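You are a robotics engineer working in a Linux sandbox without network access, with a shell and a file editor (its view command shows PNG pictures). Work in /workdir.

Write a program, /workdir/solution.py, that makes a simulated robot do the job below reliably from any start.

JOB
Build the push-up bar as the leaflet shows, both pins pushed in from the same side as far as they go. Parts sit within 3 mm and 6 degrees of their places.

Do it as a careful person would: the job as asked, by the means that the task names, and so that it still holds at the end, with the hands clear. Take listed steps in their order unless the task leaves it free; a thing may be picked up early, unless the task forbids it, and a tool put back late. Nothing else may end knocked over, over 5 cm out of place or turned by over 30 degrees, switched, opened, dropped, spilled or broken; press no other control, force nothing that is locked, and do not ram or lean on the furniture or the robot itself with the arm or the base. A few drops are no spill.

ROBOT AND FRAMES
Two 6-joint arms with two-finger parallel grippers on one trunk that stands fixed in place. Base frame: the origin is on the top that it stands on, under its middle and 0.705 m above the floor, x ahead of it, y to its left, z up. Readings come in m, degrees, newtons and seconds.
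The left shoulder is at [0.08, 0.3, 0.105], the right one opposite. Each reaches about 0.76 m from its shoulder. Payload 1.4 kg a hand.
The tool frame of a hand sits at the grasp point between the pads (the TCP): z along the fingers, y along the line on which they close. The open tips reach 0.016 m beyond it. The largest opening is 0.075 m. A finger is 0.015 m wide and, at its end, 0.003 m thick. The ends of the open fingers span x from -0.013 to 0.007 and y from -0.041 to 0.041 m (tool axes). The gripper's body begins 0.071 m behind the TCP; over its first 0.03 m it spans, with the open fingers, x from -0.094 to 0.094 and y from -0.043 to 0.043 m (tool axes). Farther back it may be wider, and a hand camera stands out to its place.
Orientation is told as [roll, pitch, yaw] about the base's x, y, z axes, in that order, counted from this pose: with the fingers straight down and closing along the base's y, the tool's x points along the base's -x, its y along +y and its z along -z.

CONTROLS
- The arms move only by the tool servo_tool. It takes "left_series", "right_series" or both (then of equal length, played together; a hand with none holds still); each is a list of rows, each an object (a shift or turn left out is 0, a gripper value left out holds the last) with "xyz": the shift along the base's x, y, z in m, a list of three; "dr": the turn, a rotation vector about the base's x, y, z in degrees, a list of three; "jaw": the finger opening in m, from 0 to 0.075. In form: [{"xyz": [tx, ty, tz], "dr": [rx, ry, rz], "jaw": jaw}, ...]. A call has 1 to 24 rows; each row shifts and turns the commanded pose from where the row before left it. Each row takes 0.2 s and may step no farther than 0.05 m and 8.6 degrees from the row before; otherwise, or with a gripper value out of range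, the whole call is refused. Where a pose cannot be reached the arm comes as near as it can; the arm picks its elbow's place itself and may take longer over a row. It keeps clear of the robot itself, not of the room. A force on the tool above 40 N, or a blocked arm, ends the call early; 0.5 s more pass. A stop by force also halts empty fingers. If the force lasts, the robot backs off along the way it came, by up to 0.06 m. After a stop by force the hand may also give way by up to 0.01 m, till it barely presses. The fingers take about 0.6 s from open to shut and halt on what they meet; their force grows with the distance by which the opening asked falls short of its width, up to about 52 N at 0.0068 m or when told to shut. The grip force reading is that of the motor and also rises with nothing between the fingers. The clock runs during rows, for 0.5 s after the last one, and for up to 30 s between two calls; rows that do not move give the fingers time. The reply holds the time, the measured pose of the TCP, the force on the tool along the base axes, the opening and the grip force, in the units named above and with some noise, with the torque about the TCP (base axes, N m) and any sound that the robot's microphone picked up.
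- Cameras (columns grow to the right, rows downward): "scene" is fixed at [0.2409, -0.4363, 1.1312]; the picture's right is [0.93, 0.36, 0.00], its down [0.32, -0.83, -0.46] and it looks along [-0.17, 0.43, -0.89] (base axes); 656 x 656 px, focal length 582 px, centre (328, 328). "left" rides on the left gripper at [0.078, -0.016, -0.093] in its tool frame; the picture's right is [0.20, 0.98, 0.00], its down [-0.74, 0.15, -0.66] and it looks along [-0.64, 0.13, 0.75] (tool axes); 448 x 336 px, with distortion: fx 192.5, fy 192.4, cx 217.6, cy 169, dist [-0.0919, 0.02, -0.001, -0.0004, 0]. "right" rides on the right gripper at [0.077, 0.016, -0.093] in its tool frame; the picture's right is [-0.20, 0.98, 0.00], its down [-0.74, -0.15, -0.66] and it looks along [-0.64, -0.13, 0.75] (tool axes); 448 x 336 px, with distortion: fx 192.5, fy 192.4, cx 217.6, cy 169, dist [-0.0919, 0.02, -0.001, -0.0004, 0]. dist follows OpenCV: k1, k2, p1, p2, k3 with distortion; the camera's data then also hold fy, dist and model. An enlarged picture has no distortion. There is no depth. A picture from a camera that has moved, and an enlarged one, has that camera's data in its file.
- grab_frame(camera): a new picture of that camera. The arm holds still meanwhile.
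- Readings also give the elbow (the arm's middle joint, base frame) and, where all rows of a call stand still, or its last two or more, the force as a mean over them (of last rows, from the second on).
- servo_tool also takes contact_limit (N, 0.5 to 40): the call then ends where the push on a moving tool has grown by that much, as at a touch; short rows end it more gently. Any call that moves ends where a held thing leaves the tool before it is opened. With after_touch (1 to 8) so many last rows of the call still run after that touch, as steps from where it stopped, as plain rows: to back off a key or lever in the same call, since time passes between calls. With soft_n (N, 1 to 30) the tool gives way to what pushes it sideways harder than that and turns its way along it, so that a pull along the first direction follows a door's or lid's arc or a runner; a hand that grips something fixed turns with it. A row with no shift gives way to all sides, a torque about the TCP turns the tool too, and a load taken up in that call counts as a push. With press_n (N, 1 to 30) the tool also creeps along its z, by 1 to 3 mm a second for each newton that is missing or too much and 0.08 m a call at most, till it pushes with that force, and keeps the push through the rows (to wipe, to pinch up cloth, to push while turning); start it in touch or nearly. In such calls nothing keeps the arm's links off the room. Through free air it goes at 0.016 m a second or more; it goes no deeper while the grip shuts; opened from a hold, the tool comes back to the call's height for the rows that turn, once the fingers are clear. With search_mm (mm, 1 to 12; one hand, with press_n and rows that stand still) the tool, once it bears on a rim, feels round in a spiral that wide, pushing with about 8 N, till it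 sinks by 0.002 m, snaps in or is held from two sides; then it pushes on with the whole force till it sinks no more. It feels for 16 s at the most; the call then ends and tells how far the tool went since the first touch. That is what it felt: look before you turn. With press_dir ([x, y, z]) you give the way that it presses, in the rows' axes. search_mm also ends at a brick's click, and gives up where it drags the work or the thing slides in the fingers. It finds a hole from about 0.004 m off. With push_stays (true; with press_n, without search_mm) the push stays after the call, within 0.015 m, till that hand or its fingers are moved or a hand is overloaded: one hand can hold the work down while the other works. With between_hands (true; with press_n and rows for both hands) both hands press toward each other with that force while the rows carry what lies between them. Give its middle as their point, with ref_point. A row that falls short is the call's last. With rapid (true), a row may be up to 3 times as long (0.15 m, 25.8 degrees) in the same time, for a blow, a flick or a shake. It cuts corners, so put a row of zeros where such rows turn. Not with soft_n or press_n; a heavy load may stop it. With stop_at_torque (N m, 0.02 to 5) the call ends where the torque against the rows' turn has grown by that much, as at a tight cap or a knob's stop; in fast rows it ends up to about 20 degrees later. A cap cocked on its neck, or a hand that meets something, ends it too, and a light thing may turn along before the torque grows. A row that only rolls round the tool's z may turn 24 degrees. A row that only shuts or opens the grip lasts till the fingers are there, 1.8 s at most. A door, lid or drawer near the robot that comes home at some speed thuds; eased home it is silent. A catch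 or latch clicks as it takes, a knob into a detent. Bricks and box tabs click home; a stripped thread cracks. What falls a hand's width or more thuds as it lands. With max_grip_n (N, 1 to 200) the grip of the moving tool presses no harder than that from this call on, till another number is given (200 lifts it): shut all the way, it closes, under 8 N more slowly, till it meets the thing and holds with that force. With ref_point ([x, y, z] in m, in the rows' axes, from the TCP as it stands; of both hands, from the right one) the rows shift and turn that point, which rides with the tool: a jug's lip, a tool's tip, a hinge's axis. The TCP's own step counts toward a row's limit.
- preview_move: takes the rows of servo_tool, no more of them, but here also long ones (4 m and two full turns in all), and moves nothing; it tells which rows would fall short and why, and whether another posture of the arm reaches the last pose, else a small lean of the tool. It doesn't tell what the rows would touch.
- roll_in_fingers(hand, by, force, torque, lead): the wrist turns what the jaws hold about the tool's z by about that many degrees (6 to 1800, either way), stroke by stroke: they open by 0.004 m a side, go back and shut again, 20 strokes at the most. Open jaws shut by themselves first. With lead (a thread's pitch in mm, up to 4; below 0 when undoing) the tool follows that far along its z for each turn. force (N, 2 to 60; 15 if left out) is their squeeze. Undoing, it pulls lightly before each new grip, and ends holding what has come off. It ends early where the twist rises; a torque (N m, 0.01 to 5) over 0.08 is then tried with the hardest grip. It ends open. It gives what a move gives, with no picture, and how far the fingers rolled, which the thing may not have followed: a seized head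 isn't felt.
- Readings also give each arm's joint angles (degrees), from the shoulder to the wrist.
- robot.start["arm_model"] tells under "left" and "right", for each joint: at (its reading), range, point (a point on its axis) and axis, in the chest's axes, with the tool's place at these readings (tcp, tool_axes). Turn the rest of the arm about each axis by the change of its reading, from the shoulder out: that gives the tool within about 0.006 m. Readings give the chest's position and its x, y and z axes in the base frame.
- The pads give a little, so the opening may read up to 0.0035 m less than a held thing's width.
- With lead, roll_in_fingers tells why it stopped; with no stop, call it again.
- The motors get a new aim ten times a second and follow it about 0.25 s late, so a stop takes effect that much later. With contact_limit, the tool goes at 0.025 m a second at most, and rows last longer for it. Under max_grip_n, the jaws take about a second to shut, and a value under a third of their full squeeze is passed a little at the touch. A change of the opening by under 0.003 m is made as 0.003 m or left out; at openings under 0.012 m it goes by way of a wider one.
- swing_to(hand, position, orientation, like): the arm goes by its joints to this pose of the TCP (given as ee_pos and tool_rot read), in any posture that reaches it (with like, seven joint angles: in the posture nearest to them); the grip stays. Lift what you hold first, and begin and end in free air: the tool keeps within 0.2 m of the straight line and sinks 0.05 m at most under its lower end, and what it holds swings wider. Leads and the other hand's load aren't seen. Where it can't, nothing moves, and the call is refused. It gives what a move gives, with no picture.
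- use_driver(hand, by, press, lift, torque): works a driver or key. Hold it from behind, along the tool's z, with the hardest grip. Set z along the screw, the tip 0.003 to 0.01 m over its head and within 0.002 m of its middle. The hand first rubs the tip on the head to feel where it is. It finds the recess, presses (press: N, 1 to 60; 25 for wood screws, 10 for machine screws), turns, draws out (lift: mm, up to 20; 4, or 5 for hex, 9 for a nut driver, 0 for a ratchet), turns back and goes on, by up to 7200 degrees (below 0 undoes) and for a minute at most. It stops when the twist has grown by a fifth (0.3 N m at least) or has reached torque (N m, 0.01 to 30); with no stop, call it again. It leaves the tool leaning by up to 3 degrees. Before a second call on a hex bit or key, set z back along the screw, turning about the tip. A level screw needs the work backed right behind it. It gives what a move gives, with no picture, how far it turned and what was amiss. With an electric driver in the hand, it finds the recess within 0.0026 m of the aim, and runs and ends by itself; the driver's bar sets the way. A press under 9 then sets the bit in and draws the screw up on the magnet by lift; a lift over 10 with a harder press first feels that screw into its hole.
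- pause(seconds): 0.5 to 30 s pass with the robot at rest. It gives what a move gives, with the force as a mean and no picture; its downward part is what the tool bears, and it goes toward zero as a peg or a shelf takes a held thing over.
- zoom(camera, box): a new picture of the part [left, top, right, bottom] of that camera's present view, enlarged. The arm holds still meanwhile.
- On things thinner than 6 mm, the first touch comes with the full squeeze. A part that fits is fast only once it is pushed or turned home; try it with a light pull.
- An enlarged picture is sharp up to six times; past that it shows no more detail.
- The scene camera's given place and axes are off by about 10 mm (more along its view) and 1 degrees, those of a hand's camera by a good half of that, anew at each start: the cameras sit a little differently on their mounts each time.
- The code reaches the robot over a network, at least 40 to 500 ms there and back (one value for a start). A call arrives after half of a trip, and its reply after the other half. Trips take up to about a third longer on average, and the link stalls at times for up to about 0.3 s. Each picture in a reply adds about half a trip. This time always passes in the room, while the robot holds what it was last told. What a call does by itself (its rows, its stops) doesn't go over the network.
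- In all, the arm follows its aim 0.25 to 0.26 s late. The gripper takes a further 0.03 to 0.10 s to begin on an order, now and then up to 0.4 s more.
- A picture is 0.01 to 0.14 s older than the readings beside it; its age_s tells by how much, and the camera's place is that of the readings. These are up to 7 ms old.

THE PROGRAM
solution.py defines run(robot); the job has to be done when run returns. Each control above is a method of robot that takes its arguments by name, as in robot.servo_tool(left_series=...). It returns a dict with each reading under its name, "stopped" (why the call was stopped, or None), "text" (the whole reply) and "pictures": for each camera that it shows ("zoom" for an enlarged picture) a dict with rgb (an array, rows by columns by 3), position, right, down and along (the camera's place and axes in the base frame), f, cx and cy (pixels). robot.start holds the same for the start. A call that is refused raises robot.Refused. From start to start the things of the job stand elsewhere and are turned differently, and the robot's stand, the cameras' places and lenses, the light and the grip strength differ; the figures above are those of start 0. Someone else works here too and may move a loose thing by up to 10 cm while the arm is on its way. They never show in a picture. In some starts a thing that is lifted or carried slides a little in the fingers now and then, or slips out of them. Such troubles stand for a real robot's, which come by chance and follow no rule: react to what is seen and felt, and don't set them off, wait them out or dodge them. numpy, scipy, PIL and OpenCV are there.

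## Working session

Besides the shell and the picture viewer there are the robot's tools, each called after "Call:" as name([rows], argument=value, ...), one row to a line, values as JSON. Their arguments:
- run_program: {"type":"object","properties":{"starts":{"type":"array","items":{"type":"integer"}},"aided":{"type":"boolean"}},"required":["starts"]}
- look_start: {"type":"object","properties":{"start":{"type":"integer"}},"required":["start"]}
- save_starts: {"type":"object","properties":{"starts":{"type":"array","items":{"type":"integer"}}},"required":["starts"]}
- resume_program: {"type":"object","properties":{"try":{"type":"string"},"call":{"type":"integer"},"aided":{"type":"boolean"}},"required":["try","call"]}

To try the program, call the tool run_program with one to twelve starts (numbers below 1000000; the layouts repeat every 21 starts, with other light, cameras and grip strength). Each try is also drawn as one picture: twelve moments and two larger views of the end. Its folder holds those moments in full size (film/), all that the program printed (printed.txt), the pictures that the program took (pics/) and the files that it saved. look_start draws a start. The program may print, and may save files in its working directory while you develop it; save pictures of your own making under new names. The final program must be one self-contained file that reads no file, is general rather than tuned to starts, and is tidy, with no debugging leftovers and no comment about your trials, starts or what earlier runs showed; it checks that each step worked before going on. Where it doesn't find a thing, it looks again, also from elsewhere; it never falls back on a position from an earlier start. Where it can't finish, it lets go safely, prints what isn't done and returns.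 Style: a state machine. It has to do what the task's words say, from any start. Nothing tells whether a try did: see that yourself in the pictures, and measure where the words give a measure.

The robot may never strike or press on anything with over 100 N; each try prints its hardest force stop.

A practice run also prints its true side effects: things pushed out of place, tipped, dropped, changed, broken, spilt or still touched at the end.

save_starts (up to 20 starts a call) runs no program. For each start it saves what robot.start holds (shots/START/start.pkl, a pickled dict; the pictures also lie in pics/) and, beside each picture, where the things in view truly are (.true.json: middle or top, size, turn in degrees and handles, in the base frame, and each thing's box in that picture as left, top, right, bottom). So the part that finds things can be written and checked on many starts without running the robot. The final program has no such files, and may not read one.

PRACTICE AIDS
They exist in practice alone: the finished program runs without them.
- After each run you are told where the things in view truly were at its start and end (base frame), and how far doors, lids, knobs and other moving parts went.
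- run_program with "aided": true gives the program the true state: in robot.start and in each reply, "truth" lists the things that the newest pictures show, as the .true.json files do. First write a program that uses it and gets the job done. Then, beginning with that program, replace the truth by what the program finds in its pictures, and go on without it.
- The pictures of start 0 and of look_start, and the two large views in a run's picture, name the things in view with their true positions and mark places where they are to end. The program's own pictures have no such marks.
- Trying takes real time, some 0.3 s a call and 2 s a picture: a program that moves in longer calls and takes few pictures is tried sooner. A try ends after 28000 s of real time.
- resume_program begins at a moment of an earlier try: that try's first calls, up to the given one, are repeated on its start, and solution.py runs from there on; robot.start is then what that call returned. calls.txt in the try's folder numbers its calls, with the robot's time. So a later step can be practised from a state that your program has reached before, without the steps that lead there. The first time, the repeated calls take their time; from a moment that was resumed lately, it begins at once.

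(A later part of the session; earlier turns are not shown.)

View /workdir/tmp/sb/a.png

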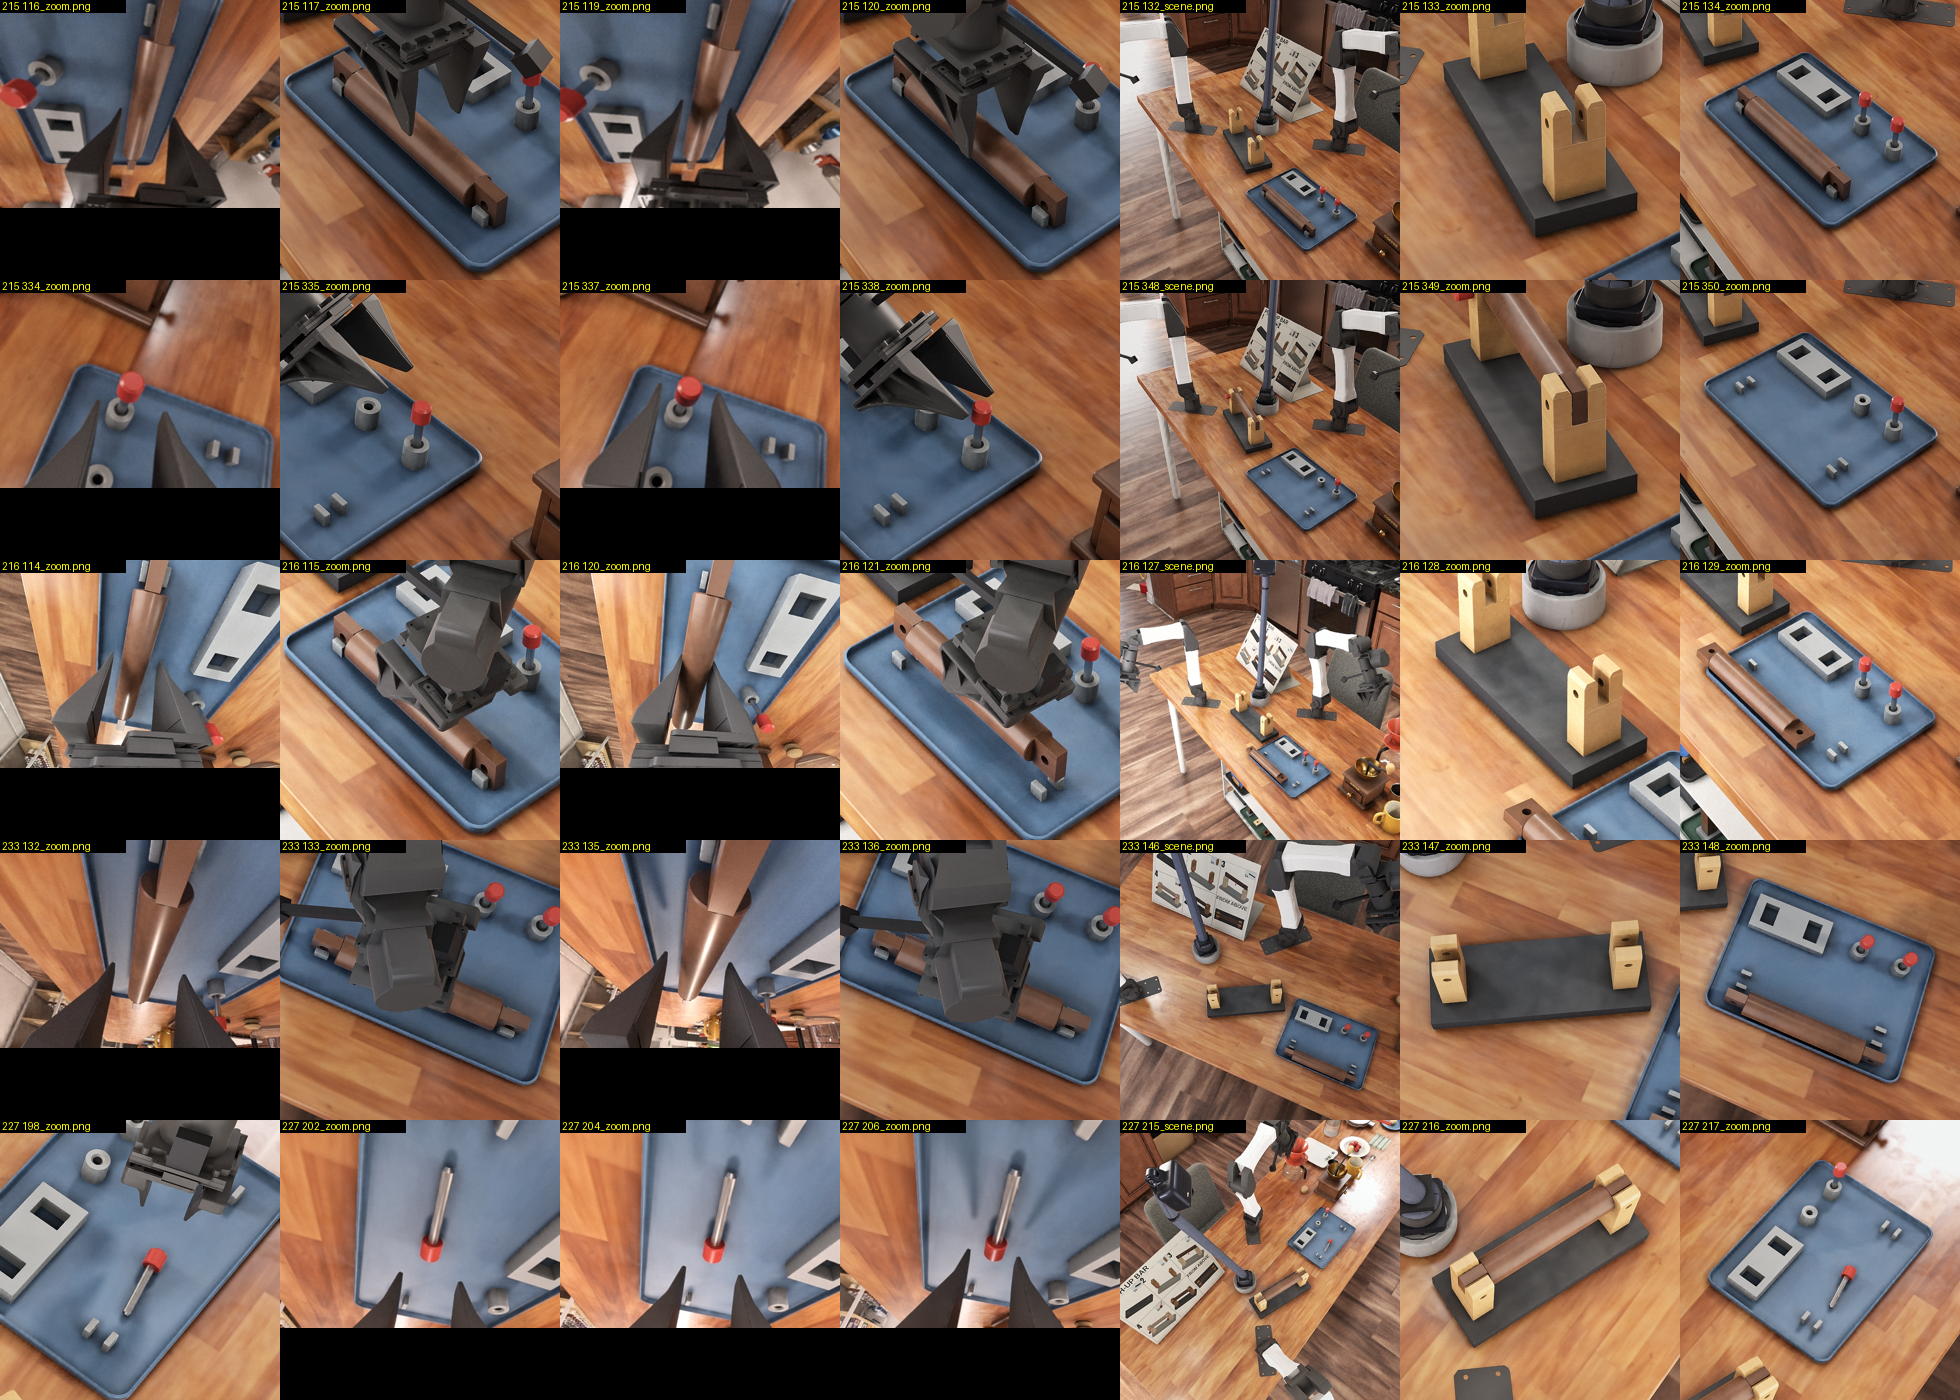

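View /workdir/tmp/sb/b.png

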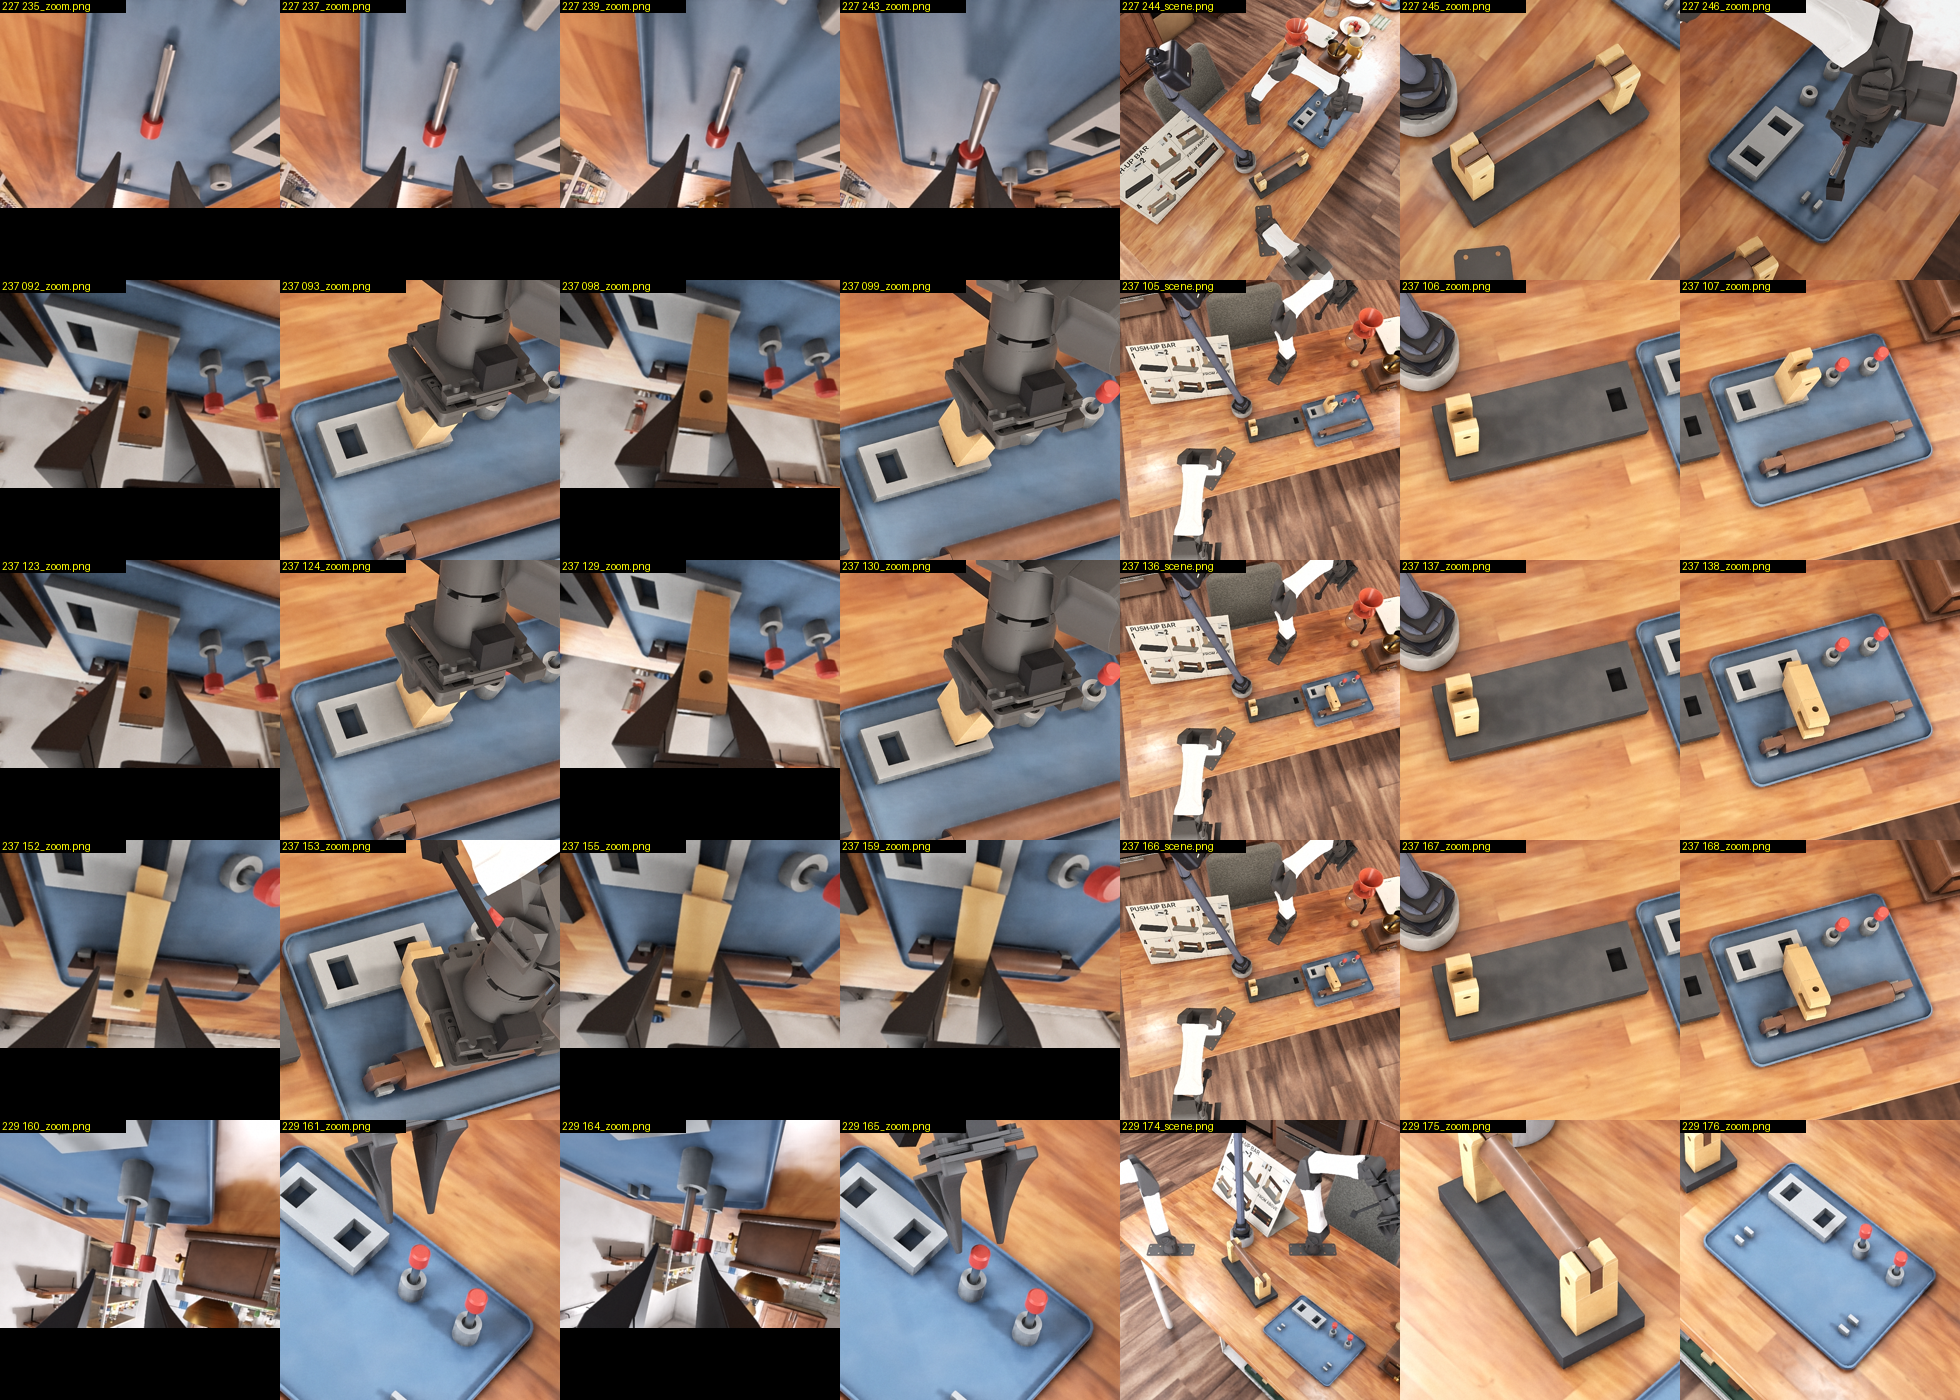

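View /workdir/tmp/sb/c.png

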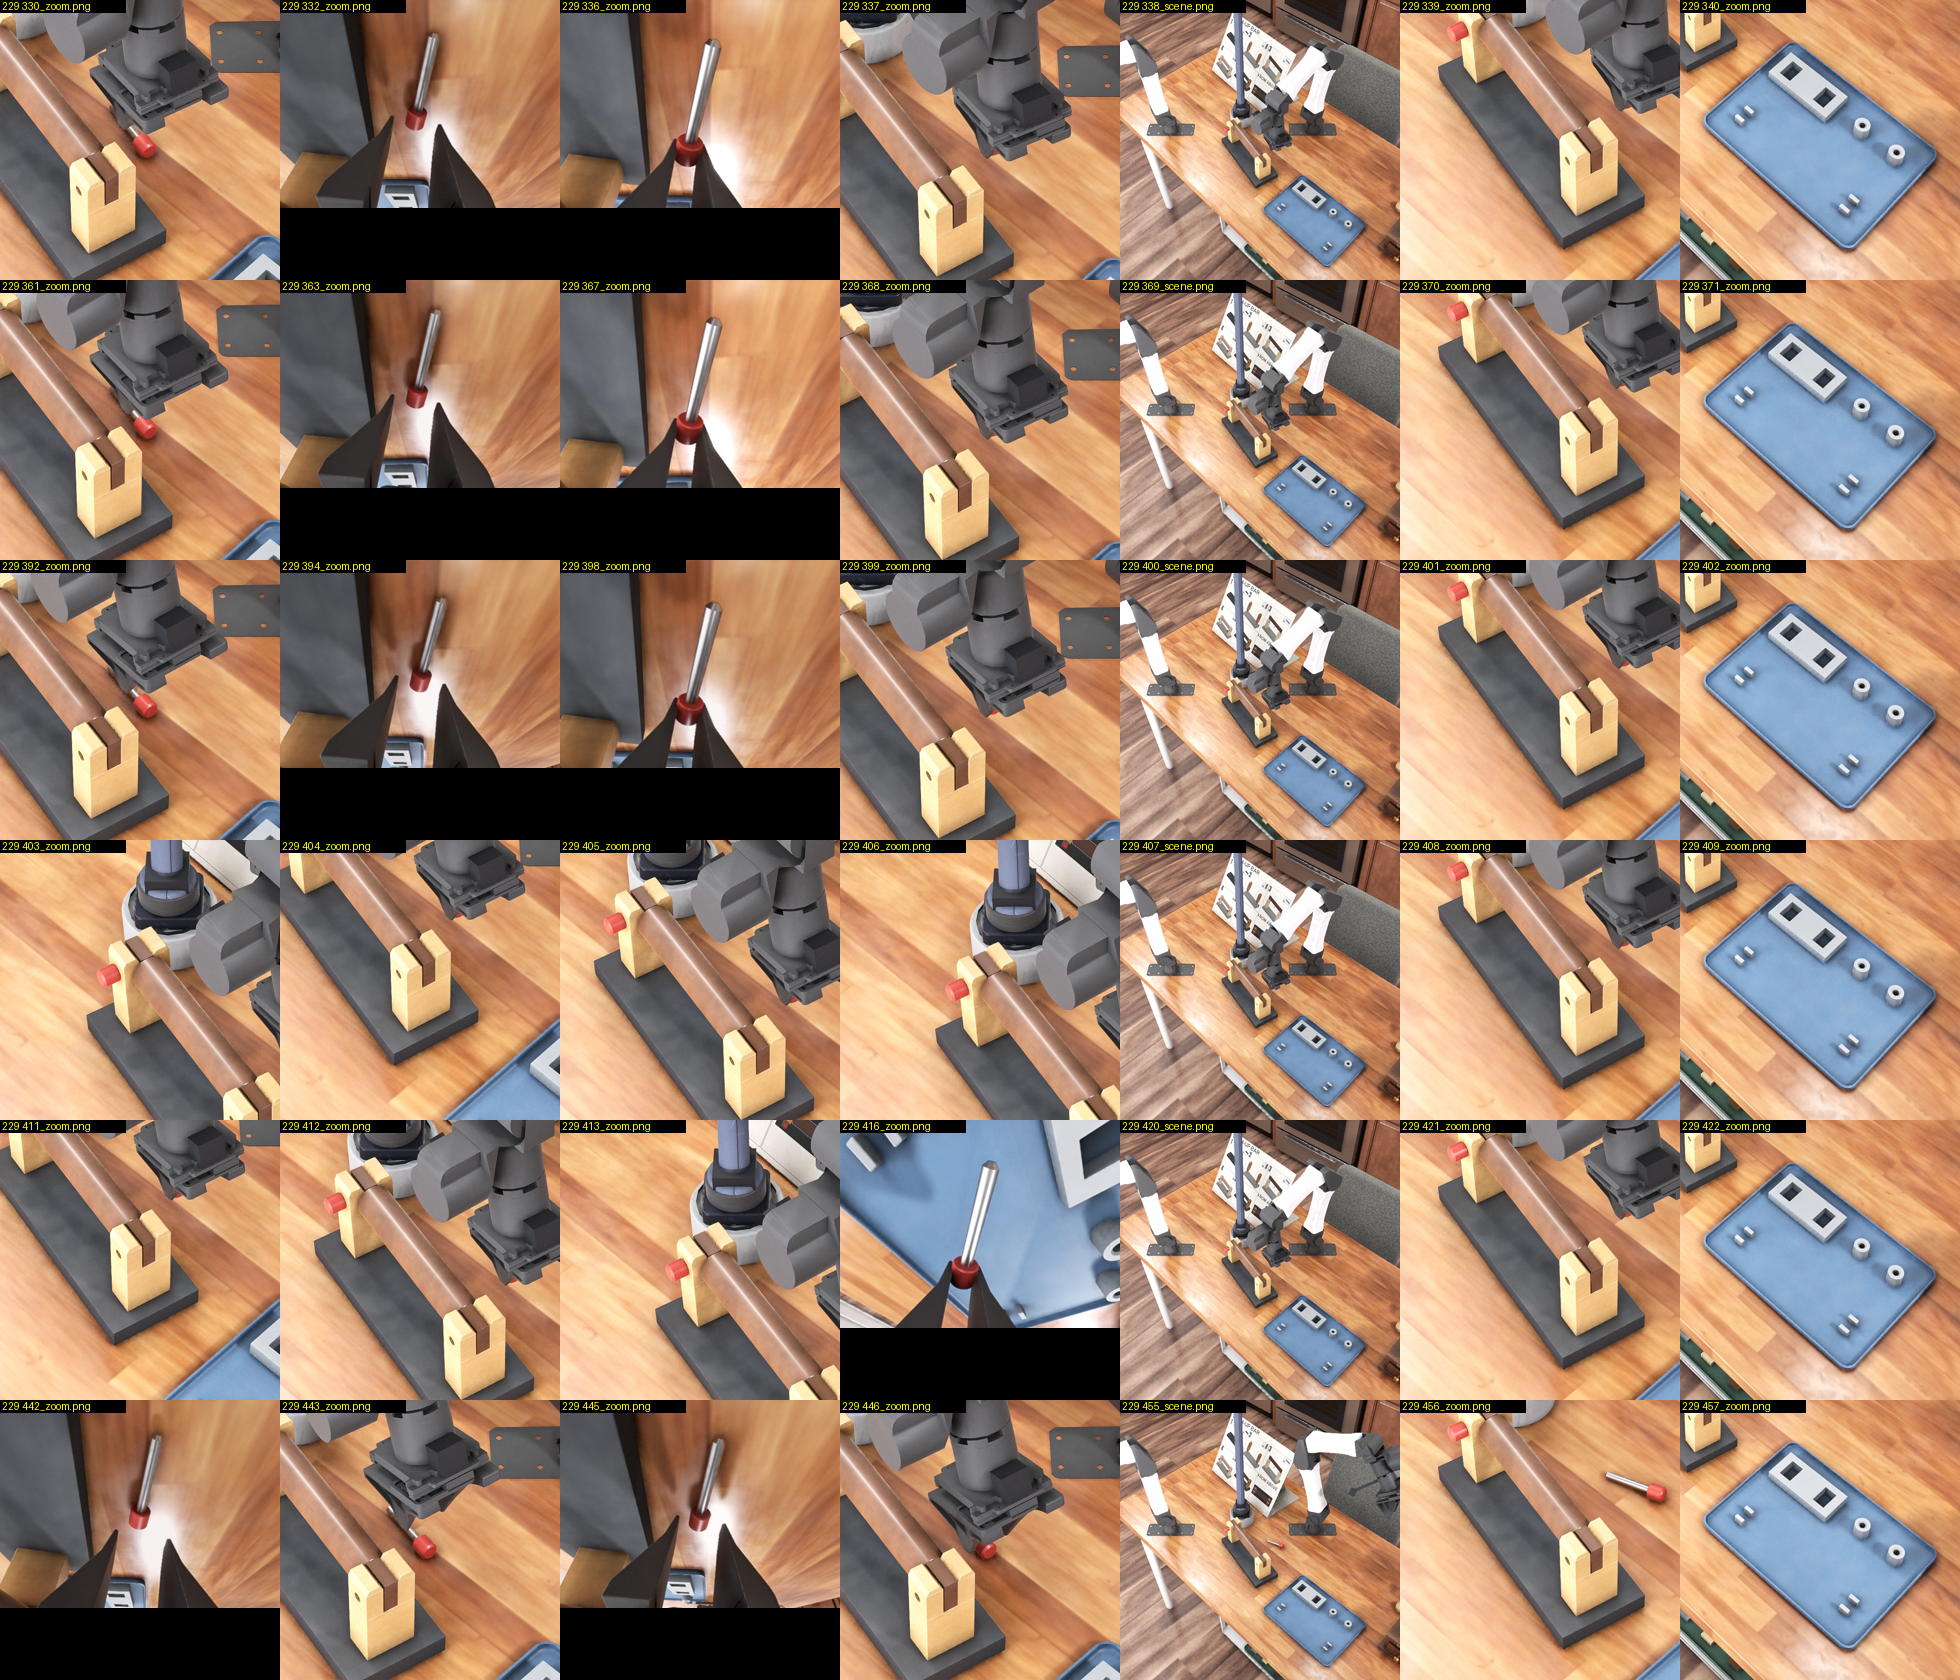

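```bash
cd /workdir; cat src/plan.py; cat mk.sh; cat tmp/lint.sh
```

```text
# ----------------------------------------------------------------- planning

LIFT = 0.038            # how far a part is lifted out of its holder
HOVER = 0.026           # how far a part stands off from the mouth of its seat
FAIR = 0.1              # the rating from which no better plan is sought
DETOUR = 0.25           # what laying a part down counts against a plan


def hand_probes():
    """Balls that cover a shut hand: place, radius, the room wanted round them, and their finger."""
    rows = []
    for side in (-1, 1):
        sections = finger_sections(side)
        for a, b in zip(sections, sections[1:]):
            for share, across in itertools.product((0, 0.34, 0.67), (0, 0.5)):
                ring = a + share * (b - a)
                for point in ring + across * (np.roll(ring, 1, 0) - ring):
                    rows.append([*point, 0, np.interp(point[2], [-0.05, 0, 0.01], [0.008, 0.003, 0.0015]), side])
    balls = [(corners(np.linspace(-0.082, 0, 5), np.linspace(-0.033, 0.033, 4), [-0.073]), 0.014),
             (corners([-0.044], [0], np.linspace(-0.11, -0.17, 3)), 0.032),
             (corners(np.linspace(0, 0.06, 4), [0], [-0.12]), 0.012),
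             (corners([0.086], [-0.016, 0.016], [-0.104]), 0.02)]
    return np.array(rows + [[*point, radius, 0.012, 0] for points, radius in balls for point in points])


HAND_PROBES = hand_probes()
FOREARM_PROBES = corners(np.linspace(0, FOREARM, 7), [0], [FOREARM_RISE])
WRIST_PROBES = np.array([[0, 0, -0.035], [0.06, 0, -WRIST_LINK]])


def stand_off(kind, grasp):
    """How far the hand stands back from a grasp, for its fingertips to be well clear of the part."""
    points = apply(inv(grasp.pose), kind.shape.edges[:, :3])
    return max(0.055, 0.034 - points[np.abs(points[:, 0]) < 0.025, 2].min(initial=0))


@dataclass(eq=False)
class Seat:
    """Where a part is to go. It travels down the body's z, the last stretch of that in the fit."""
    name: str
    kind: Kind
    body: Body
    depth: float = 0.0                              # the length of the fit
    span: float = 0.0                               # half the part's extent along x, where it enters
    snug: float = 0.0025                            # the gap that may be left
    marks: list = field(default_factory=list)       # the places of parts on which the seat depends
    lying: np.ndarray = field(default_factory=lambda: np.eye(4))     # the part's pose in the body
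    part: Thing = None

    def back(self, distance, aside=(0, 0)):
        """The part's pose that far short of home."""
        return self.body.pose @ pose([*aside, distance]) @ self.lying

    def misses(self, part):
        """Where the corners of a part's leading end are, seen from their places in the body."""
        where = inv(self.body.pose) @ nearest_twin(self.kind, part.pose, self.back(0)) @ inv(self.lying)
        ends = corners((-self.span, self.span), [0], [-self.depth])
        return apply(where, ends) - ends

    def offset(self, part):
        """How far a part is short of home, its leading end to the side, and how it is turned."""
        home, misses = self.back(0), self.misses(part)
        where = nearest_twin(self.kind, part.pose, home)
        turned = gap(home, where)[1]
        if not self.span:
            turned = math.degrees(math.acos(min(1.0, home[:3, 2] @ where[:3, 2])))
        return misses[:, 2].max(), np.hypot(*misses[:, :2].T).max(), turned

    def is_entered_by(self, part):
        short, aside, turned = self.offset(part)
        return -0.004 < short < self.depth - 0.004 and aside < 0.008 and turned < 8

    def is_filled_by(self, part):
        short, aside, turned = self.offset(part)
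        return -0.003 < short < self.snug + 0.001 and aside < 0.004 and turned < 8

    def take(self, part):
        part.parent, part.local, part.lies = self.body, self.lying, not self.depth


class Planner:
    """Rates poses of one arm among some bodies and beside its mate: 1 is ample, below 0 impossible."""

    def __init__(self, arm, bodies, mate):
        self.arm, self.room, self.mate = arm, Solids(bodies), Solids(mate)

    def rate_joints(self, q, tool, width, load=(), wanted=1.0):
        foot, upper, fore, wrist, _ = links(self.arm.hand, q)
        probes = HAND_PROBES
        hand = apply(tool, probes[:, :3] + np.outer(probes[:, 5], EY) * width / 2)
        points = np.vstack([hand, apply(fore, FOREARM_PROBES), apply(wrist, WRIST_PROBES),
                            apply(tool, np.reshape(load, (-1, 3)))])
        radii = np.r_[probes[:, 3], np.full(9, 0.04), np.zeros(len(load))]
        needs = np.r_[probes[:, 4], np.full(9, 0.012), np.full(len(load), 0.004)].clip(0.004 * (wanted - 1))
        clear = np.minimum(self.room.distance(points), points[:, 2]) - radii
        own = apply(inv(upper), hand)
        own[:, 2] -= own[:, 2].clip(-SHOULDER_UP, UPPER_ARM)
        own_clear = min((np.linalg.norm(own, axis=1) - probes[:, 3]).min() - 0.05,
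                        (self.mate.distance(points) - radii).min() - 0.012)
        return min(1.0, (clear / needs).min(), own_clear / max(0.02, wanted / 400), (joint_margin(q) - 2) / 8)

    def rate(self, tools, width, floor=0.0):
        """The worst rating of some poses; gives up once it is no better than the floor."""
        worst = 1.0
        for tool in tools:
            if tool[2, 2] > 0.3 or joint_margin(inverse(self.arm.hand, tool)) < -4:
                return -1.0
            q = self.arm.joints_for(tool, 1)
            worst = min(worst, -1.0 if q is None else self.rate_joints(q, tool, width))
            if worst <= floor:
                break
        return worst

    def failures_near(self, tool):
        gaps = (gap(tool, failure) for failure in self.arm.failures)
        return sum(math.exp(-(distance / 0.04) ** 2 - (angle / 25) ** 2) for distance, angle in gaps)

    def dislike(self, tool):
        """What counts against a tool pose: one finger under the other, and repeated failures near it."""
        return 0.25 * abs(tool[2, 1]) + min(1.0, 0.5 * max(0.0, self.failures_near(tool) - 1))

    def best_twin(self, kind, grasp, places):
        """The rating of a grasp at all these places of a part, and the twin that serves best."""
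        best, back = (-1.0, None), pose(-stand_off(kind, grasp) * EZ)
        for twin in kind.twins:
            tools = [place @ twin @ grasp.pose for place in places]
            dislike = self.dislike(tools[0])
            if 1 - dislike > best[0]:
                floor = max(best[0] + dislike, 0)
                rating = self.rate([*tools, tools[0] @ back], grasp.opening, floor)
                if rating > floor:
                    rating = min(rating, self.rate(tools[:1], grasp.width) + 0.5)
                if rating > 0.15 and rating - dislike > best[0]:
                    best = (rating - dislike, twin)
        return best

    def pick(self, kind, where, grasp):
        return self.best_twin(kind, grasp, [where, shifted(where, LIFT * EZ)])

    def put(self, seat, grasp):
        return self.best_twin(seat.kind, grasp, [seat.back(0), seat.back(seat.depth + HOVER)])

    def takes(self, part):
        grasps = part.kind.grasps + ([] if part.parent else part.kind.makeshifts)
        return [Plan(rating - grasp.cost, self, grasp, twin) for grasp in grasps
                for rating, twin in [self.pick(part.kind, part.pose, grasp)] if twin is not None]

    def gives(self, seat):
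        return [Plan(rating - grasp.cost, self, grasp, twin) for grasp in seat.kind.grasps
                for rating, twin in [self.put(seat, grasp)] if twin is not None]

    def route(self, goal, width, load=()):
        """Joint angles that lead to the goal, arching over whatever is in the way."""
        start, shares, best = self.arm.q, np.linspace(0, 1, 17)[1:], (-9.0, None)
        for lift, lead in itertools.product((0, 8, 16, 26, 38), (0.0, 0.12)):
            eased = np.clip((shares - lead) / (1 - 2 * lead), 0, 1)
            arch = np.minimum(1, np.minimum(shares, 1 - shares) / 0.25)
            path = start + np.outer(eased, goal - start) + np.outer(arch, [0, -lift, -0.2 * lift, 0, 0, 0])
            path = np.clip(path, JOINT_LOW + 2, JOINT_HIGH - 2)
            rating = min(self.rate_joints(q, nudged(forward(self.arm.hand, q), self.arm.drift.error(q)),
                                          width, load, 1 + 5 * height)
                         + max(0, (10 - joint_margin(q)) / 8)
                         for q, height in zip(path[:-1], arch))
            best = max(best, (rating - lift / 200, path), key=lambda item: item[0])
            if rating > 0.95:
                break
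        if best[0] < min(0, self.rate_joints(start, self.arm.tool.pose, width, load)) - 0.2:
            raise Setback("no clear way for the %s arm" % self.arm.hand)
        return best[1]

    def viewpoints(self, point, cost):
        """Yields joint angles at which the hand's camera has a point in view and the arm has
        ample room, in the order of the cost, which is asked of the camera and the joint angles.
        Those that cost 3 or more are of no use."""
        arm, chance, views = self.arm, np.random.default_rng(0), []
        across, down, depth = chance.uniform([-0.7, -0.6, 0.17], [0.7, 0.4, 0.42], (30000, 3)).T
        seen = apply(arm.camera.pose, np.c_[across * depth, down * depth, depth])
        hand, margins = Solids([arm.tool, *arm.fingers]), 0.12 * np.vstack([np.eye(3), -np.eye(3)])
        hidden = np.any([hand.hide(arm.camera, seen + np.outer(depth, shift)) for shift in margins], axis=0)
        seen = apply(inv(arm.tool.pose), seen[~hidden])
        turns = chance.uniform([0, 0, 0], [360, 85, 360], (len(seen), 3))
        for frame, offset in zip(Rotation.from_euler("zyz", turns, degrees=True).as_matrix() @ TOOL_DOWN, seen):
            tool = pose(point - frame @ offset, frame)
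            q = inverse(arm.hand, tool)
            if joint_margin(q) > 10:
                views.append((cost(Body("camera", local=tool @ arm.camera.local), q), q, tool))
        for price, q, tool in sorted(views, key=lambda view: view[0]):
            if price < 3 and self.rate_joints(q, tool, arm.width, (), 10) > 0.95 and self.failures_near(tool) < 0.05:
                yield q


@dataclass
class Plan:
    rating: float
    planner: Planner
    grasp: Grasp
    twin: np.ndarray        # of the part, as it is picked
    target: Seat = None


def best_first(plans):
    return sorted(filter(None, plans), key=lambda plan: -plan.rating)


def best_of(plans, rate, most=None):
    """The best of some plans once a further pose is rated too (None if none passes)."""
    best = None
    for plan in best_first(plans)[:most]:
        if best and plan.rating <= best.rating:
            break
        rating, twin = rate(plan.planner, plan.grasp)
        if twin is not None:
            best = best_first([best, replace(plan, rating=min(plan.rating, rating - plan.grasp.cost))])[0]
    return best


def plan_to(target, takes, most=None):
    """The best of the ways to take a part that also bring it to the target."""
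    plan = best_of(takes, lambda planner, grasp: planner.put(target, grasp), most)
    return plan and replace(plan, target=target)


def regrip(spot, gives):
    """The best of the given ways to hold a part that can also take it from a spot."""
    most = 300 // len(spot.kind.twins) + 8
    return best_of(gives, lambda planner, grasp: planner.pick(spot.kind, spot.back(0), grasp), most)


def plan_detour(places, takes, gives=None):
    """The best way to lay a part down, and so that it can be gripped anew in one of the given ways.
    Each place is a list of spots; later places are tried only while no good way is known."""
    plans = []
    for spots in places if takes and gives != [] else []:
        for spot in spots:
            again = gives and regrip(spot, gives)
            plan = plan_to(spot, takes, 300 // len(spot.kind.twins) + 16) if again or not gives else None
            if plan:
                plans.append(replace(plan, rating=min(plan.rating, (again or plan).rating) - DETOUR))
        if any(plan.rating > min(FAIR, best_first(takes)[0].rating - 0.2) - DETOUR for plan in plans):
            break
    return next(iter(best_first(plans)), None)


def onward(places, planners, gives):
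    """The ways to hold a part that can lay it down where it can be gripped anew in one of the given ways."""
    spots = (spot for spots in places for spot in spots if regrip(spot, gives))
    ways = [plan for spot in itertools.islice(spots, 0, 80, 5) for planner in planners for plan in planner.gives(spot)]
    return list({(plan.planner, id(plan.grasp)): plan for plan in best_first(ways)[::-1]}.values())
#!/bin/bash
# mk.sh [checkpoint] [extra.py]
cd /workdir/src; (cat head.py kin.py shapes.py kinds.py vis.py find.py arm.py world.py plan.py job.py dev.py devrun.py; echo "RESUME='${1:+/workdir/$1}'"; [ -n "$2" ] && cat $2) > ../solution.py; cd ..; python -c "import solution"
cd /workdir/src; cat head.py kin.py shapes.py kinds.py vis.py find.py arm.py world.py plan.py job.py > ../tmp/final.py; cd ..; awk 'length>120{print FILENAME": "FNR": "length}' tmp/final.py; python -m pyflakes tmp/final.py 2>/dev/null; python -c "import sys; sys.path.insert(0,'tmp'); import final"; wc -l tmp/final.py
```

```bash
cd /workdir; cat src/devrun.py src/dev.py; for f in src/x5.py src/x6.py; do echo "## $f"; cat $f; done; ls tmp | head -100; sed -n 285,430p runs/031_start229/calls.txt | awk '{printf "%s:%s:%s  ", $1,$2,substr($4,1,2)} END{print ""}'
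```

```text
# ---------------------------------------------------------------- dev run
import sys as _sys, types as _types, os as _os
_m=_types.ModuleType('_sol'); _sys.modules['_sol']=_m
for _k,_v in list(globals().items()):
    if isinstance(_v,type) and _v.__module__==__name__: _v.__module__='_sol'; setattr(_m,_k,_v)
class _P(_pickle.Pickler):
    def persistent_id(self,o): return 'robot' if isinstance(o,Rec) else None
_N=[0]; _REC=[None]
def _pget(self): return (dict(rgb=self.rgb,f=self.f,cx=self.centre[0]+.5,cy=self.centre[1]+.5),self.camera)
Picture.__getstate__=_pget; Picture.__setstate__=lambda self,s:self.__init__(*s)
import builtins as _b
def print(*a,**k):
    with open('dev.txt','a') as f: _b.print(*a,file=f)
    if any(w in str(a[0]) for w in ('SETBACK','Not done','is built')): _b.print(*a)
def _n(): return _N[0]+len(_REC[0].log)-1
def _truth(): 
    return next((r['truth'] for _,_,r in _REC[0].log[::-1] if r.get('truth')),None)
def _errs(things,limit=1.2):
    s=''; tr=_truth()
    for t in (things if tr else []):
        c=(lambda p:(p.min(0)+p.max(0))/2)(np.vstack(t.shape.hulls)); c=apply(t.pose,c)*1000
        o=[o for o in tr if t.name in o['name']]
        if o:
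            o=min(o,key=lambda o:np.linalg.norm(np.array(o['centre'])*1000-c)); e=c-np.array(o['centre'])*1000
            if np.abs(e).max()>limit: s+=' ERR%s%s'%(t.name[:3],_v(e))
    return s
def _v(a): return '('+' '.join('%.1f'%x for x in a)+')'
_refit=World.refit
def _refit2(self,arms,ps,loose):
    t0=_time.process_time(); b4={b:b.local for b in [*loose,self.sole,self.tray]}; e0=[a.drift.error(a.q) for a in arms]
    out=_refit(self,arms,ps,loose); bl=self.blockers(); th=self.things()
    s='   #%d'%_n()
    for p in ps: s+=' [%s'%p.camera.name[0]+''.join(' %s%.0f/%d'%(t.name[0],100*r[0],r[1]) for t in th for r in [support([p],[t],bl)] if r[1]>12)+']'
    for a,e in zip(arms,e0):
        d=mmdeg(a.drift.error(a.q)-e)
        if np.abs(d).max()>1: s+=' d%s%s'%(a.hand[0].upper(),_v(d))
    for b in b4:
        d=mmdeg(twist_to(b4[b],b.local))
        if np.abs(d).max()>1: s+=' d%s%s'%(b.name[:4],_v(d))
    s+=_errs([t for t in th if t is not self.tray and (t.parent is not self.tray or t in loose)],1.6)
    if out: s+=' MISSING '+','.join(b.name for b in out)
    print(s,'%.0fs'%(_time.process_time()-t0))
    ims=[draw(p,th,bl) for p in ps]; H=max(i.shape[0] for i in ims)
    cv2.imwrite('look_%03d.jpg'%_n(),np.hstack([cv2.resize(i,(i.shape[1]*H//i.shape[0],H)) for i in ims]))
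    return out
World.refit=_refit2
_sight=Job.sight
def _sight2(self):
    o=_sight(self); t=self.target; w=nearest_twin(t.kind,self.part.pose,t.back(0))
    print('      short %.1f aside %.1f turned %.1f'%(o[0]*1000,o[1]*1000,o[2]),_v(1000*apply(inv(t.body.pose)@w@inv(t.lying),-t.depth*EZ)[:2]),'w%.1f'%(1000*self.arm.width))
    return o
Job.sight=_sight2
_ep=Job.expect_part
def _ep2(self,seated=False):
    _ep(self,seated)
    if seated: print('      seated %.1f'%(1000*self.target.offset(self.part)[0]))
Job.expect_part=_ep2
_confirm=World.confirm
def _confirm2(self,t):
    b4=t.local; o=_confirm(self,t); d=mmdeg(twist_to(b4,t.local))
    if t in self.known and (not o or np.abs(d).max()>0): print('   confirm#%d'%_n(),t.name,o,_v(d))
    return o
World.confirm=_confirm2
_find=World.find
def _find2(self,t,p,c,r,arm=None,hints=()):
    t0=_time.process_time(); o=_find(self,t,p,c,r,arm,hints)
    print('   find#%d'%_n(),t.name,p.camera.name,_v(c*1000),'->',o and _v(t.pose[:3,3]*1000)+_v(t.pose[:3,2])+' %.2f'%support([o],[t],self.blockers())[0],'%.0fs'%(_time.process_time()-t0))
    if o: cv2.imwrite('find_%03d.jpg'%_n(),draw(o,self.things(),self.blockers()))
    return o
World.find=_find2
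_step=Job.step
def _step2(self,state):
    if state.name in ('SURVEY','FETCH','CARRY','RECOVER'): _P(open('ck_%03d_%s.pkl'%(_n(),state.name),'wb')).dump((self,state.name))
    t0=_time.process_time()
    print('%s #%d t=%.0f'%(state.name,_n(),self.arm.reply['clock']))
    if 'before' in globals(): before(self,state)
    if _time.time()-_T0>DEV_MINUTES*60 or max(a.reply['clock'] for a in self.world.arms.values())>DEV_CLOCK: print('SETBACK dev time guard'); return State.DONE
    try: new=_step(self,state)
    except Exception as e:
        print('  SETBACK #%d'%_n(),type(e).__name__,e)
        if not isinstance(e,Setback): print('SETBACK',_tb.format_exc())
        if len(self.setbacks)>=DEV_SETBACKS: return State.DONE
        raise
    if state is State.LIFT: print('  lifted',_v(mmdeg(twist_to(np.eye(4),self.arm.hold.local))))
    if state is State.CHOOSE and new is not State.INSPECT:
        T=self.part.pose@self.grasp.pose; print('  plan',self.arm.hand,self.part.name,'->',self.target.name,'z in part',_v(self.grasp.pose[:3,2]),'%.0fs'%(_time.process_time()-t0))
    if state is State.WAKE: print('  mounts',[_v(mmdeg(twist_to(a.mount,a.camera.local))) for a in self.world.arms.values()])
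    if state in (State.SURVEY,State.INSPECT): print('  ',[(t.name,_v(t.pose[:3,3]*1000),round(math.degrees(math.atan2(t.pose[1,0],t.pose[0,0])),1)) for t in (self.world.sole,self.world.tray)],[bool(s.part) for s in self.seats],_errs(self.world.things()))
    if state is State.CHECK: print('  released',_errs([self.part],0))
    return new
Job.step=_step2
DEV_SETBACKS=8; DEV_MINUTES=160; DEV_CLOCK=1200; _T0=_time.time()
def run(robot):
    robot=Rec(robot); _REC[0]=robot
    try:
        if RESUME and robot.start['clock']>0:
            class U(_pickle.Unpickler):
                def persistent_load(self,i): return robot
            job,state=U(open(RESUME,'rb')).load(); _N[0]=int(RESUME.split('ck_')[1][:3]); state=State[state]
            if 'patch' in globals(): state=patch(job,state)
            job.run(state)
        else: Job(robot).run()
    finally: robot.save()

# ---------------------------------------------------------------- dev helpers
import pickle as _pickle, time as _time, traceback as _tb
np.set_printoptions(precision=2, suppress=True, linewidth=200)
class Rec:
    """records every call"""
    def __init__(self, robot):
        self._r = robot; self.start = robot.start; self.Refused = robot.Refused; self.log = [("start", {}, self._strip(robot.start))]
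    def _strip(self, r):
        out = dict(r)
        out["pictures"] = {k: {a: b for a, b in p.items() if a != "rgb"} for k, p in r.get("pictures", {}).items()}
        return out
    def __getattr__(self, name):
        if name.startswith('__'): raise AttributeError(name)
        def f(**kw):
            try:
                r = getattr(self._r, name)(**kw)
            except self.Refused as e:
                self.log.append((name, kw, {"refused": str(e)})); raise
            self.log.append((name, kw, self._strip(r)))
            return r
        return f
    def save(self):
        _pickle.dump(self.log, open("log.pkl", "wb"))
def truth(r, name):
    return [o for o in r["truth"] if o["name"] == name]
def tool_frame(yaw, lean=0.0, side=0.0):
    return turn(EZ, yaw) @ turn(EY, -lean) @ turn(EX, side) @ TOOL_DOWN
def mmdeg(t): return np.r_[t[:3]*1000, np.degrees(t[3:])]
def draw(p,bodies,blockers,k=1,spacing=4):
    im=cv2.resize(np.ascontiguousarray(p.rgb[:,:,::-1]),None,fx=k,fy=k,interpolation=cv2.INTER_CUBIC); so=Solids(blockers)
    for b in bodies:
        pts,ways=p.outline(b,so,spacing)
        if not len(pts): continue
        px,n=p.normals(b,pts,ways); off,c=p.edges_near(px,n,3)
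        for (u,v),o,cc in zip(px,off,c):
            cv2.circle(im,(int(round(((u+.5)*k-.5)*16)),int(round(((v+.5)*k-.5)*16))),14,(0,255,0) if abs(o)<1.2 and cc>FAINT else (255,0,255),-1,cv2.LINE_AA,4)
    return im
## src/x5.py
# practice only: lets parts fall on the way, to exercise the recovery
DEV_SETBACKS=15; DEV_CLOCK=1500; DEV_MINUTES=170
_R={}; _DROP=[None]
_fetch=Job.lift; _play=Arm.play; _letgo=Job.let_go; _bo=Job.back_out
def _plan_drops(job):
    if not _R:
        rng=_R['rng']=np.random.default_rng(int(job.robot.start['pictures']['scene']['rgb'].sum()))
        _R['upright']=[0,0]; _R['upright'][rng.integers(2)]=1; _R['grip bar']=[1]
        _R['pin']=[0]*6; 
        for k in rng.choice([0,1,2,3,4],2,replace=False,p=[.2,.3,.15,.15,.2]): _R['pin'][k]=1
    return _R
def _bo2(self):
    if self.holding() and _R.get('armed'):
        _R['armed']=False; L=_R[self.part.name]
        if self.part.name=='upright' and not _R.get('slid') and _R['rng'].random()<.3:
            _R['slid']=True; print('   SLIDE'); a=self.arm; a.grip(self.grasp.width+.006); goal=self.way_out; self.way_out=None
            a.line(between(a.tool.pose,goal,_R['rng'].uniform(.3,.95)),free=False); a.grip(0.0); return a.line(goal,free=False)
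        if L and L.pop(0): _DROP[0]=[self,int(_R['rng'].integers(7,38))]
    return _bo(self)
def _fetch2(self):
    _plan_drops(self)['armed']=True
    try: return _fetch(self)
    finally: _R['armed']=False
def _play2(self,commands,jaw=None):
    d=_DROP[0]
    if d and (not d[0].holding() or d[0].target.is_entered_by(d[0].part)): _DROP[0]=d=None
    if not d or d[0].arm is not self or jaw is not None: return _play(self,commands,jaw)
    if len(commands)<d[1]:
        d[1]-=len(commands); return _play(self,commands)
    job,k=d; _DROP[0]=None; k0=max(0,k-24)
    if k0: _play(self,commands[:k0])
    poses=[self.command,*commands[k0:k]]
    rows=[{"xyz":(b[:3,3]-a[:3,3]).tolist(),"dr":np.degrees(rotvec(b[:3,:3]@a[:3,:3].T)).tolist()} for a,b in zip(poses,poses[1:])]
    rows[max(0,len(rows)-2)]['jaw']=float(min(0.075,job.grasp.width+0.014))
    self.note(self.robot.servo_tool(**{self.hand+'_series':rows})); self.command=poses[-1]
    print('   DROP at',_v(1000*job.part.pose[:3,3])); self.grip(0.0)
    raise Setback('dropped on purpose')
def _letgo2(self):
    _DROP[0]=None; return _letgo(self)
Job.lift=_fetch2; Arm.play=_play2; Job.let_go=_letgo2; Job.back_out=_bo2
## src/x6.py
# practice only: goes on from one of several checkpoints
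MOMENTS=[('026_start123',437,'RECOVER'),('026_start124',383,'RECOVER'),('026_start115',439,'RECOVER')]
DEV_CLOCK=5000; DEV_MINUTES=22; DEV_SETBACKS=6
def _key(r): return [(k,round(p['cx'],1),round(p['f'],1)) for k,p in r.get('pictures',{}).items()]
def run(robot):
    robot=Rec(robot); _REC[0]=robot
    class U(_pickle.Unpickler):
        def persistent_load(self,i): return robot
    try:
        for name,n,st in MOMENTS:
            if _key(_pickle.load(open('/workdir/runs/%s/log.pkl'%name,'rb'))[n][2])==_key(robot.start): break
        else: _b.print('no moment',_key(robot.start)); return
        j,state=U(open('/workdir/runs/%s/ck_%03d_%s.pkl'%(name,n,st),'rb')).load(); _N[0]=n; w=j.world
        for t in [w.sole,w.tray,*w.parts]:
            t.kind.__dict__.update({'sole':sole_kind,'tray':tray_kind,'upright':upright_kind,'grip bar':bar_kind,'pin':pin_kind}[t.name]().__dict__); t.shape=t.kind.shape
        j.setbacks=[]
        for a in w.arms.values(): a.failures=[]
        j.run(State.CHOOSE)
    finally: robot.save()
D.pkl
a.png
a.txt
a1.py
a2.py
a3.py
a4.py
a5.py
a6.py
all.py
an.py
an7.pkl
an7.py
an7b.py
an8.py
an9.py
anch.py
b.png
b.txt
b1.py
b2.py
b3.py
b4.py
b5.py
b6.py
b7.py
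c00.jpg
c01.jpg
c02.jpg
c03.jpg
c04.jpg
c05.jpg
c06.jpg
c07.jpg
c08.jpg
c09.jpg
c1.py
c10.jpg
c10.py
c11.jpg
c12.jpg
c13.jpg
c14.jpg
c15.jpg
c16.jpg
c17.jpg
c18.jpg
c19.jpg
c2.py
c20.jpg
c22.jpg
c23.jpg
c24.jpg
c25.jpg
c28.jpg
c3.py
c30.jpg
c31.jpg
c32.jpg
c33.jpg
c34.jpg
c35.jpg
c36.jpg
c37.jpg
c38.jpg
c39.jpg
c4.py
c40.jpg
c41.jpg
c5.py
c6.py
c7.py
c8.py
c9.py
cal0.py
cal1.py
cal2.py
cam10.pkl
cams.pkl
cases
col.py
cs.py
d1.py
d2.py
d3.py
d4.py
d4_0.txt
d4_1.txt
d5.py
drift_015_start1.pkl
drift_016_start0.pkl
drift_016_start2.pkl
drift_016_start3.pkl
drift_016_start5.pkl
e.py
e1.py
e30.py
e31.py
e32.py
e33.py
285:424.2:zo  286:431.6:se  287:431.7:zo  288:431.9:zo  289:435.9:se  290:436.0:zo  291:436.1:zo  292:440.4:se  293:440.5:zo  294:443.4:se  295:444.4:se  296:446.6:se  297:446.6:zo  298:446.8:zo  299:447.5:gr  300:447.7:zo  301:447.9:zo  302:448.1:zo  303:448.6:zo  304:449.0:zo  305:449.6:zo  306:457.9:se  307:457.9:zo  308:459.7:se  309:459.8:zo  310:461.8:se  311:463.0:se  312:464.0:se  313:466.4:se  314:466.5:zo  315:466.6:zo  316:472.6:se  317:472.7:zo  318:472.8:zo  319:478.2:se  320:478.3:zo  321:478.4:zo  322:482.6:se  323:482.7:zo  324:486.3:se  325:487.3:se  326:489.5:se  327:489.6:zo  328:489.7:zo  329:490.8:gr  330:490.9:zo  331:491.1:zo  332:491.4:zo  333:491.9:zo  334:492.6:zo  335:493.1:zo  336:501.8:se  337:501.9:zo  338:503.7:se  339:503.8:zo  340:505.8:se  341:507.0:se  342:508.0:se  343:510.4:se  344:510.5:zo  345:510.6:zo  346:516.1:se  347:516.2:zo  348:516.3:zo  349:521.0:se  350:521.1:zo  351:521.2:zo  352:525.0:se  353:525.0:zo  354:528.5:se  355:529.5:se  356:531.6:se  357:531.7:zo  358:531.9:zo  359:533.3:gr  360:533.4:zo  361:533.6:zo  362:533.9:zo  363:534.6:zo  364:535.4:zo  365:535.8:zo  366:536.2:gr  367:536.4:zo  368:536.6:zo  369:537.1:zo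  370:537.9:zo  371:538.5:zo  372:539.0:zo  373:546.6:se  374:548.0:se  375:548.0:zo  376:550.3:se  377:555.9:se  378:556.9:se  379:556.9:gr  380:557.1:zo  381:557.3:zo  382:557.9:zo  383:558.6:zo  384:559.3:zo  385:559.8:zo  386:568.7:se  387:568.8:zo  388:571.1:se  389:571.2:zo  390:573.1:se  391:574.3:se  392:575.3:se  393:577.7:se  394:577.8:zo  395:577.9:zo  396:583.6:se  397:583.7:zo  398:583.8:zo  399:587.5:se  400:587.6:zo  401:587.8:zo  402:591.1:se  403:591.1:zo  404:591.3:zo  405:594.6:se  406:595.6:se  407:597.9:se  408:598.7:sw  409:599.9:se  410:602.3:se  411:607.7:se  412:609.5:se  413:609.6:gr  414:609.8:zo  415:610.0:zo  416:610.2:zo  417:610.6:zo  418:611.1:zo  419:611.6:zo  420:612.0:zo  421:614.0:zo  422:627.5:se  423:629.0:se  424:629.1:zo  425:629.3:zo  426:632.7:se  427:632.8:zo  428:632.9:zo  429:636.8:se  430:636.9:zo  
```

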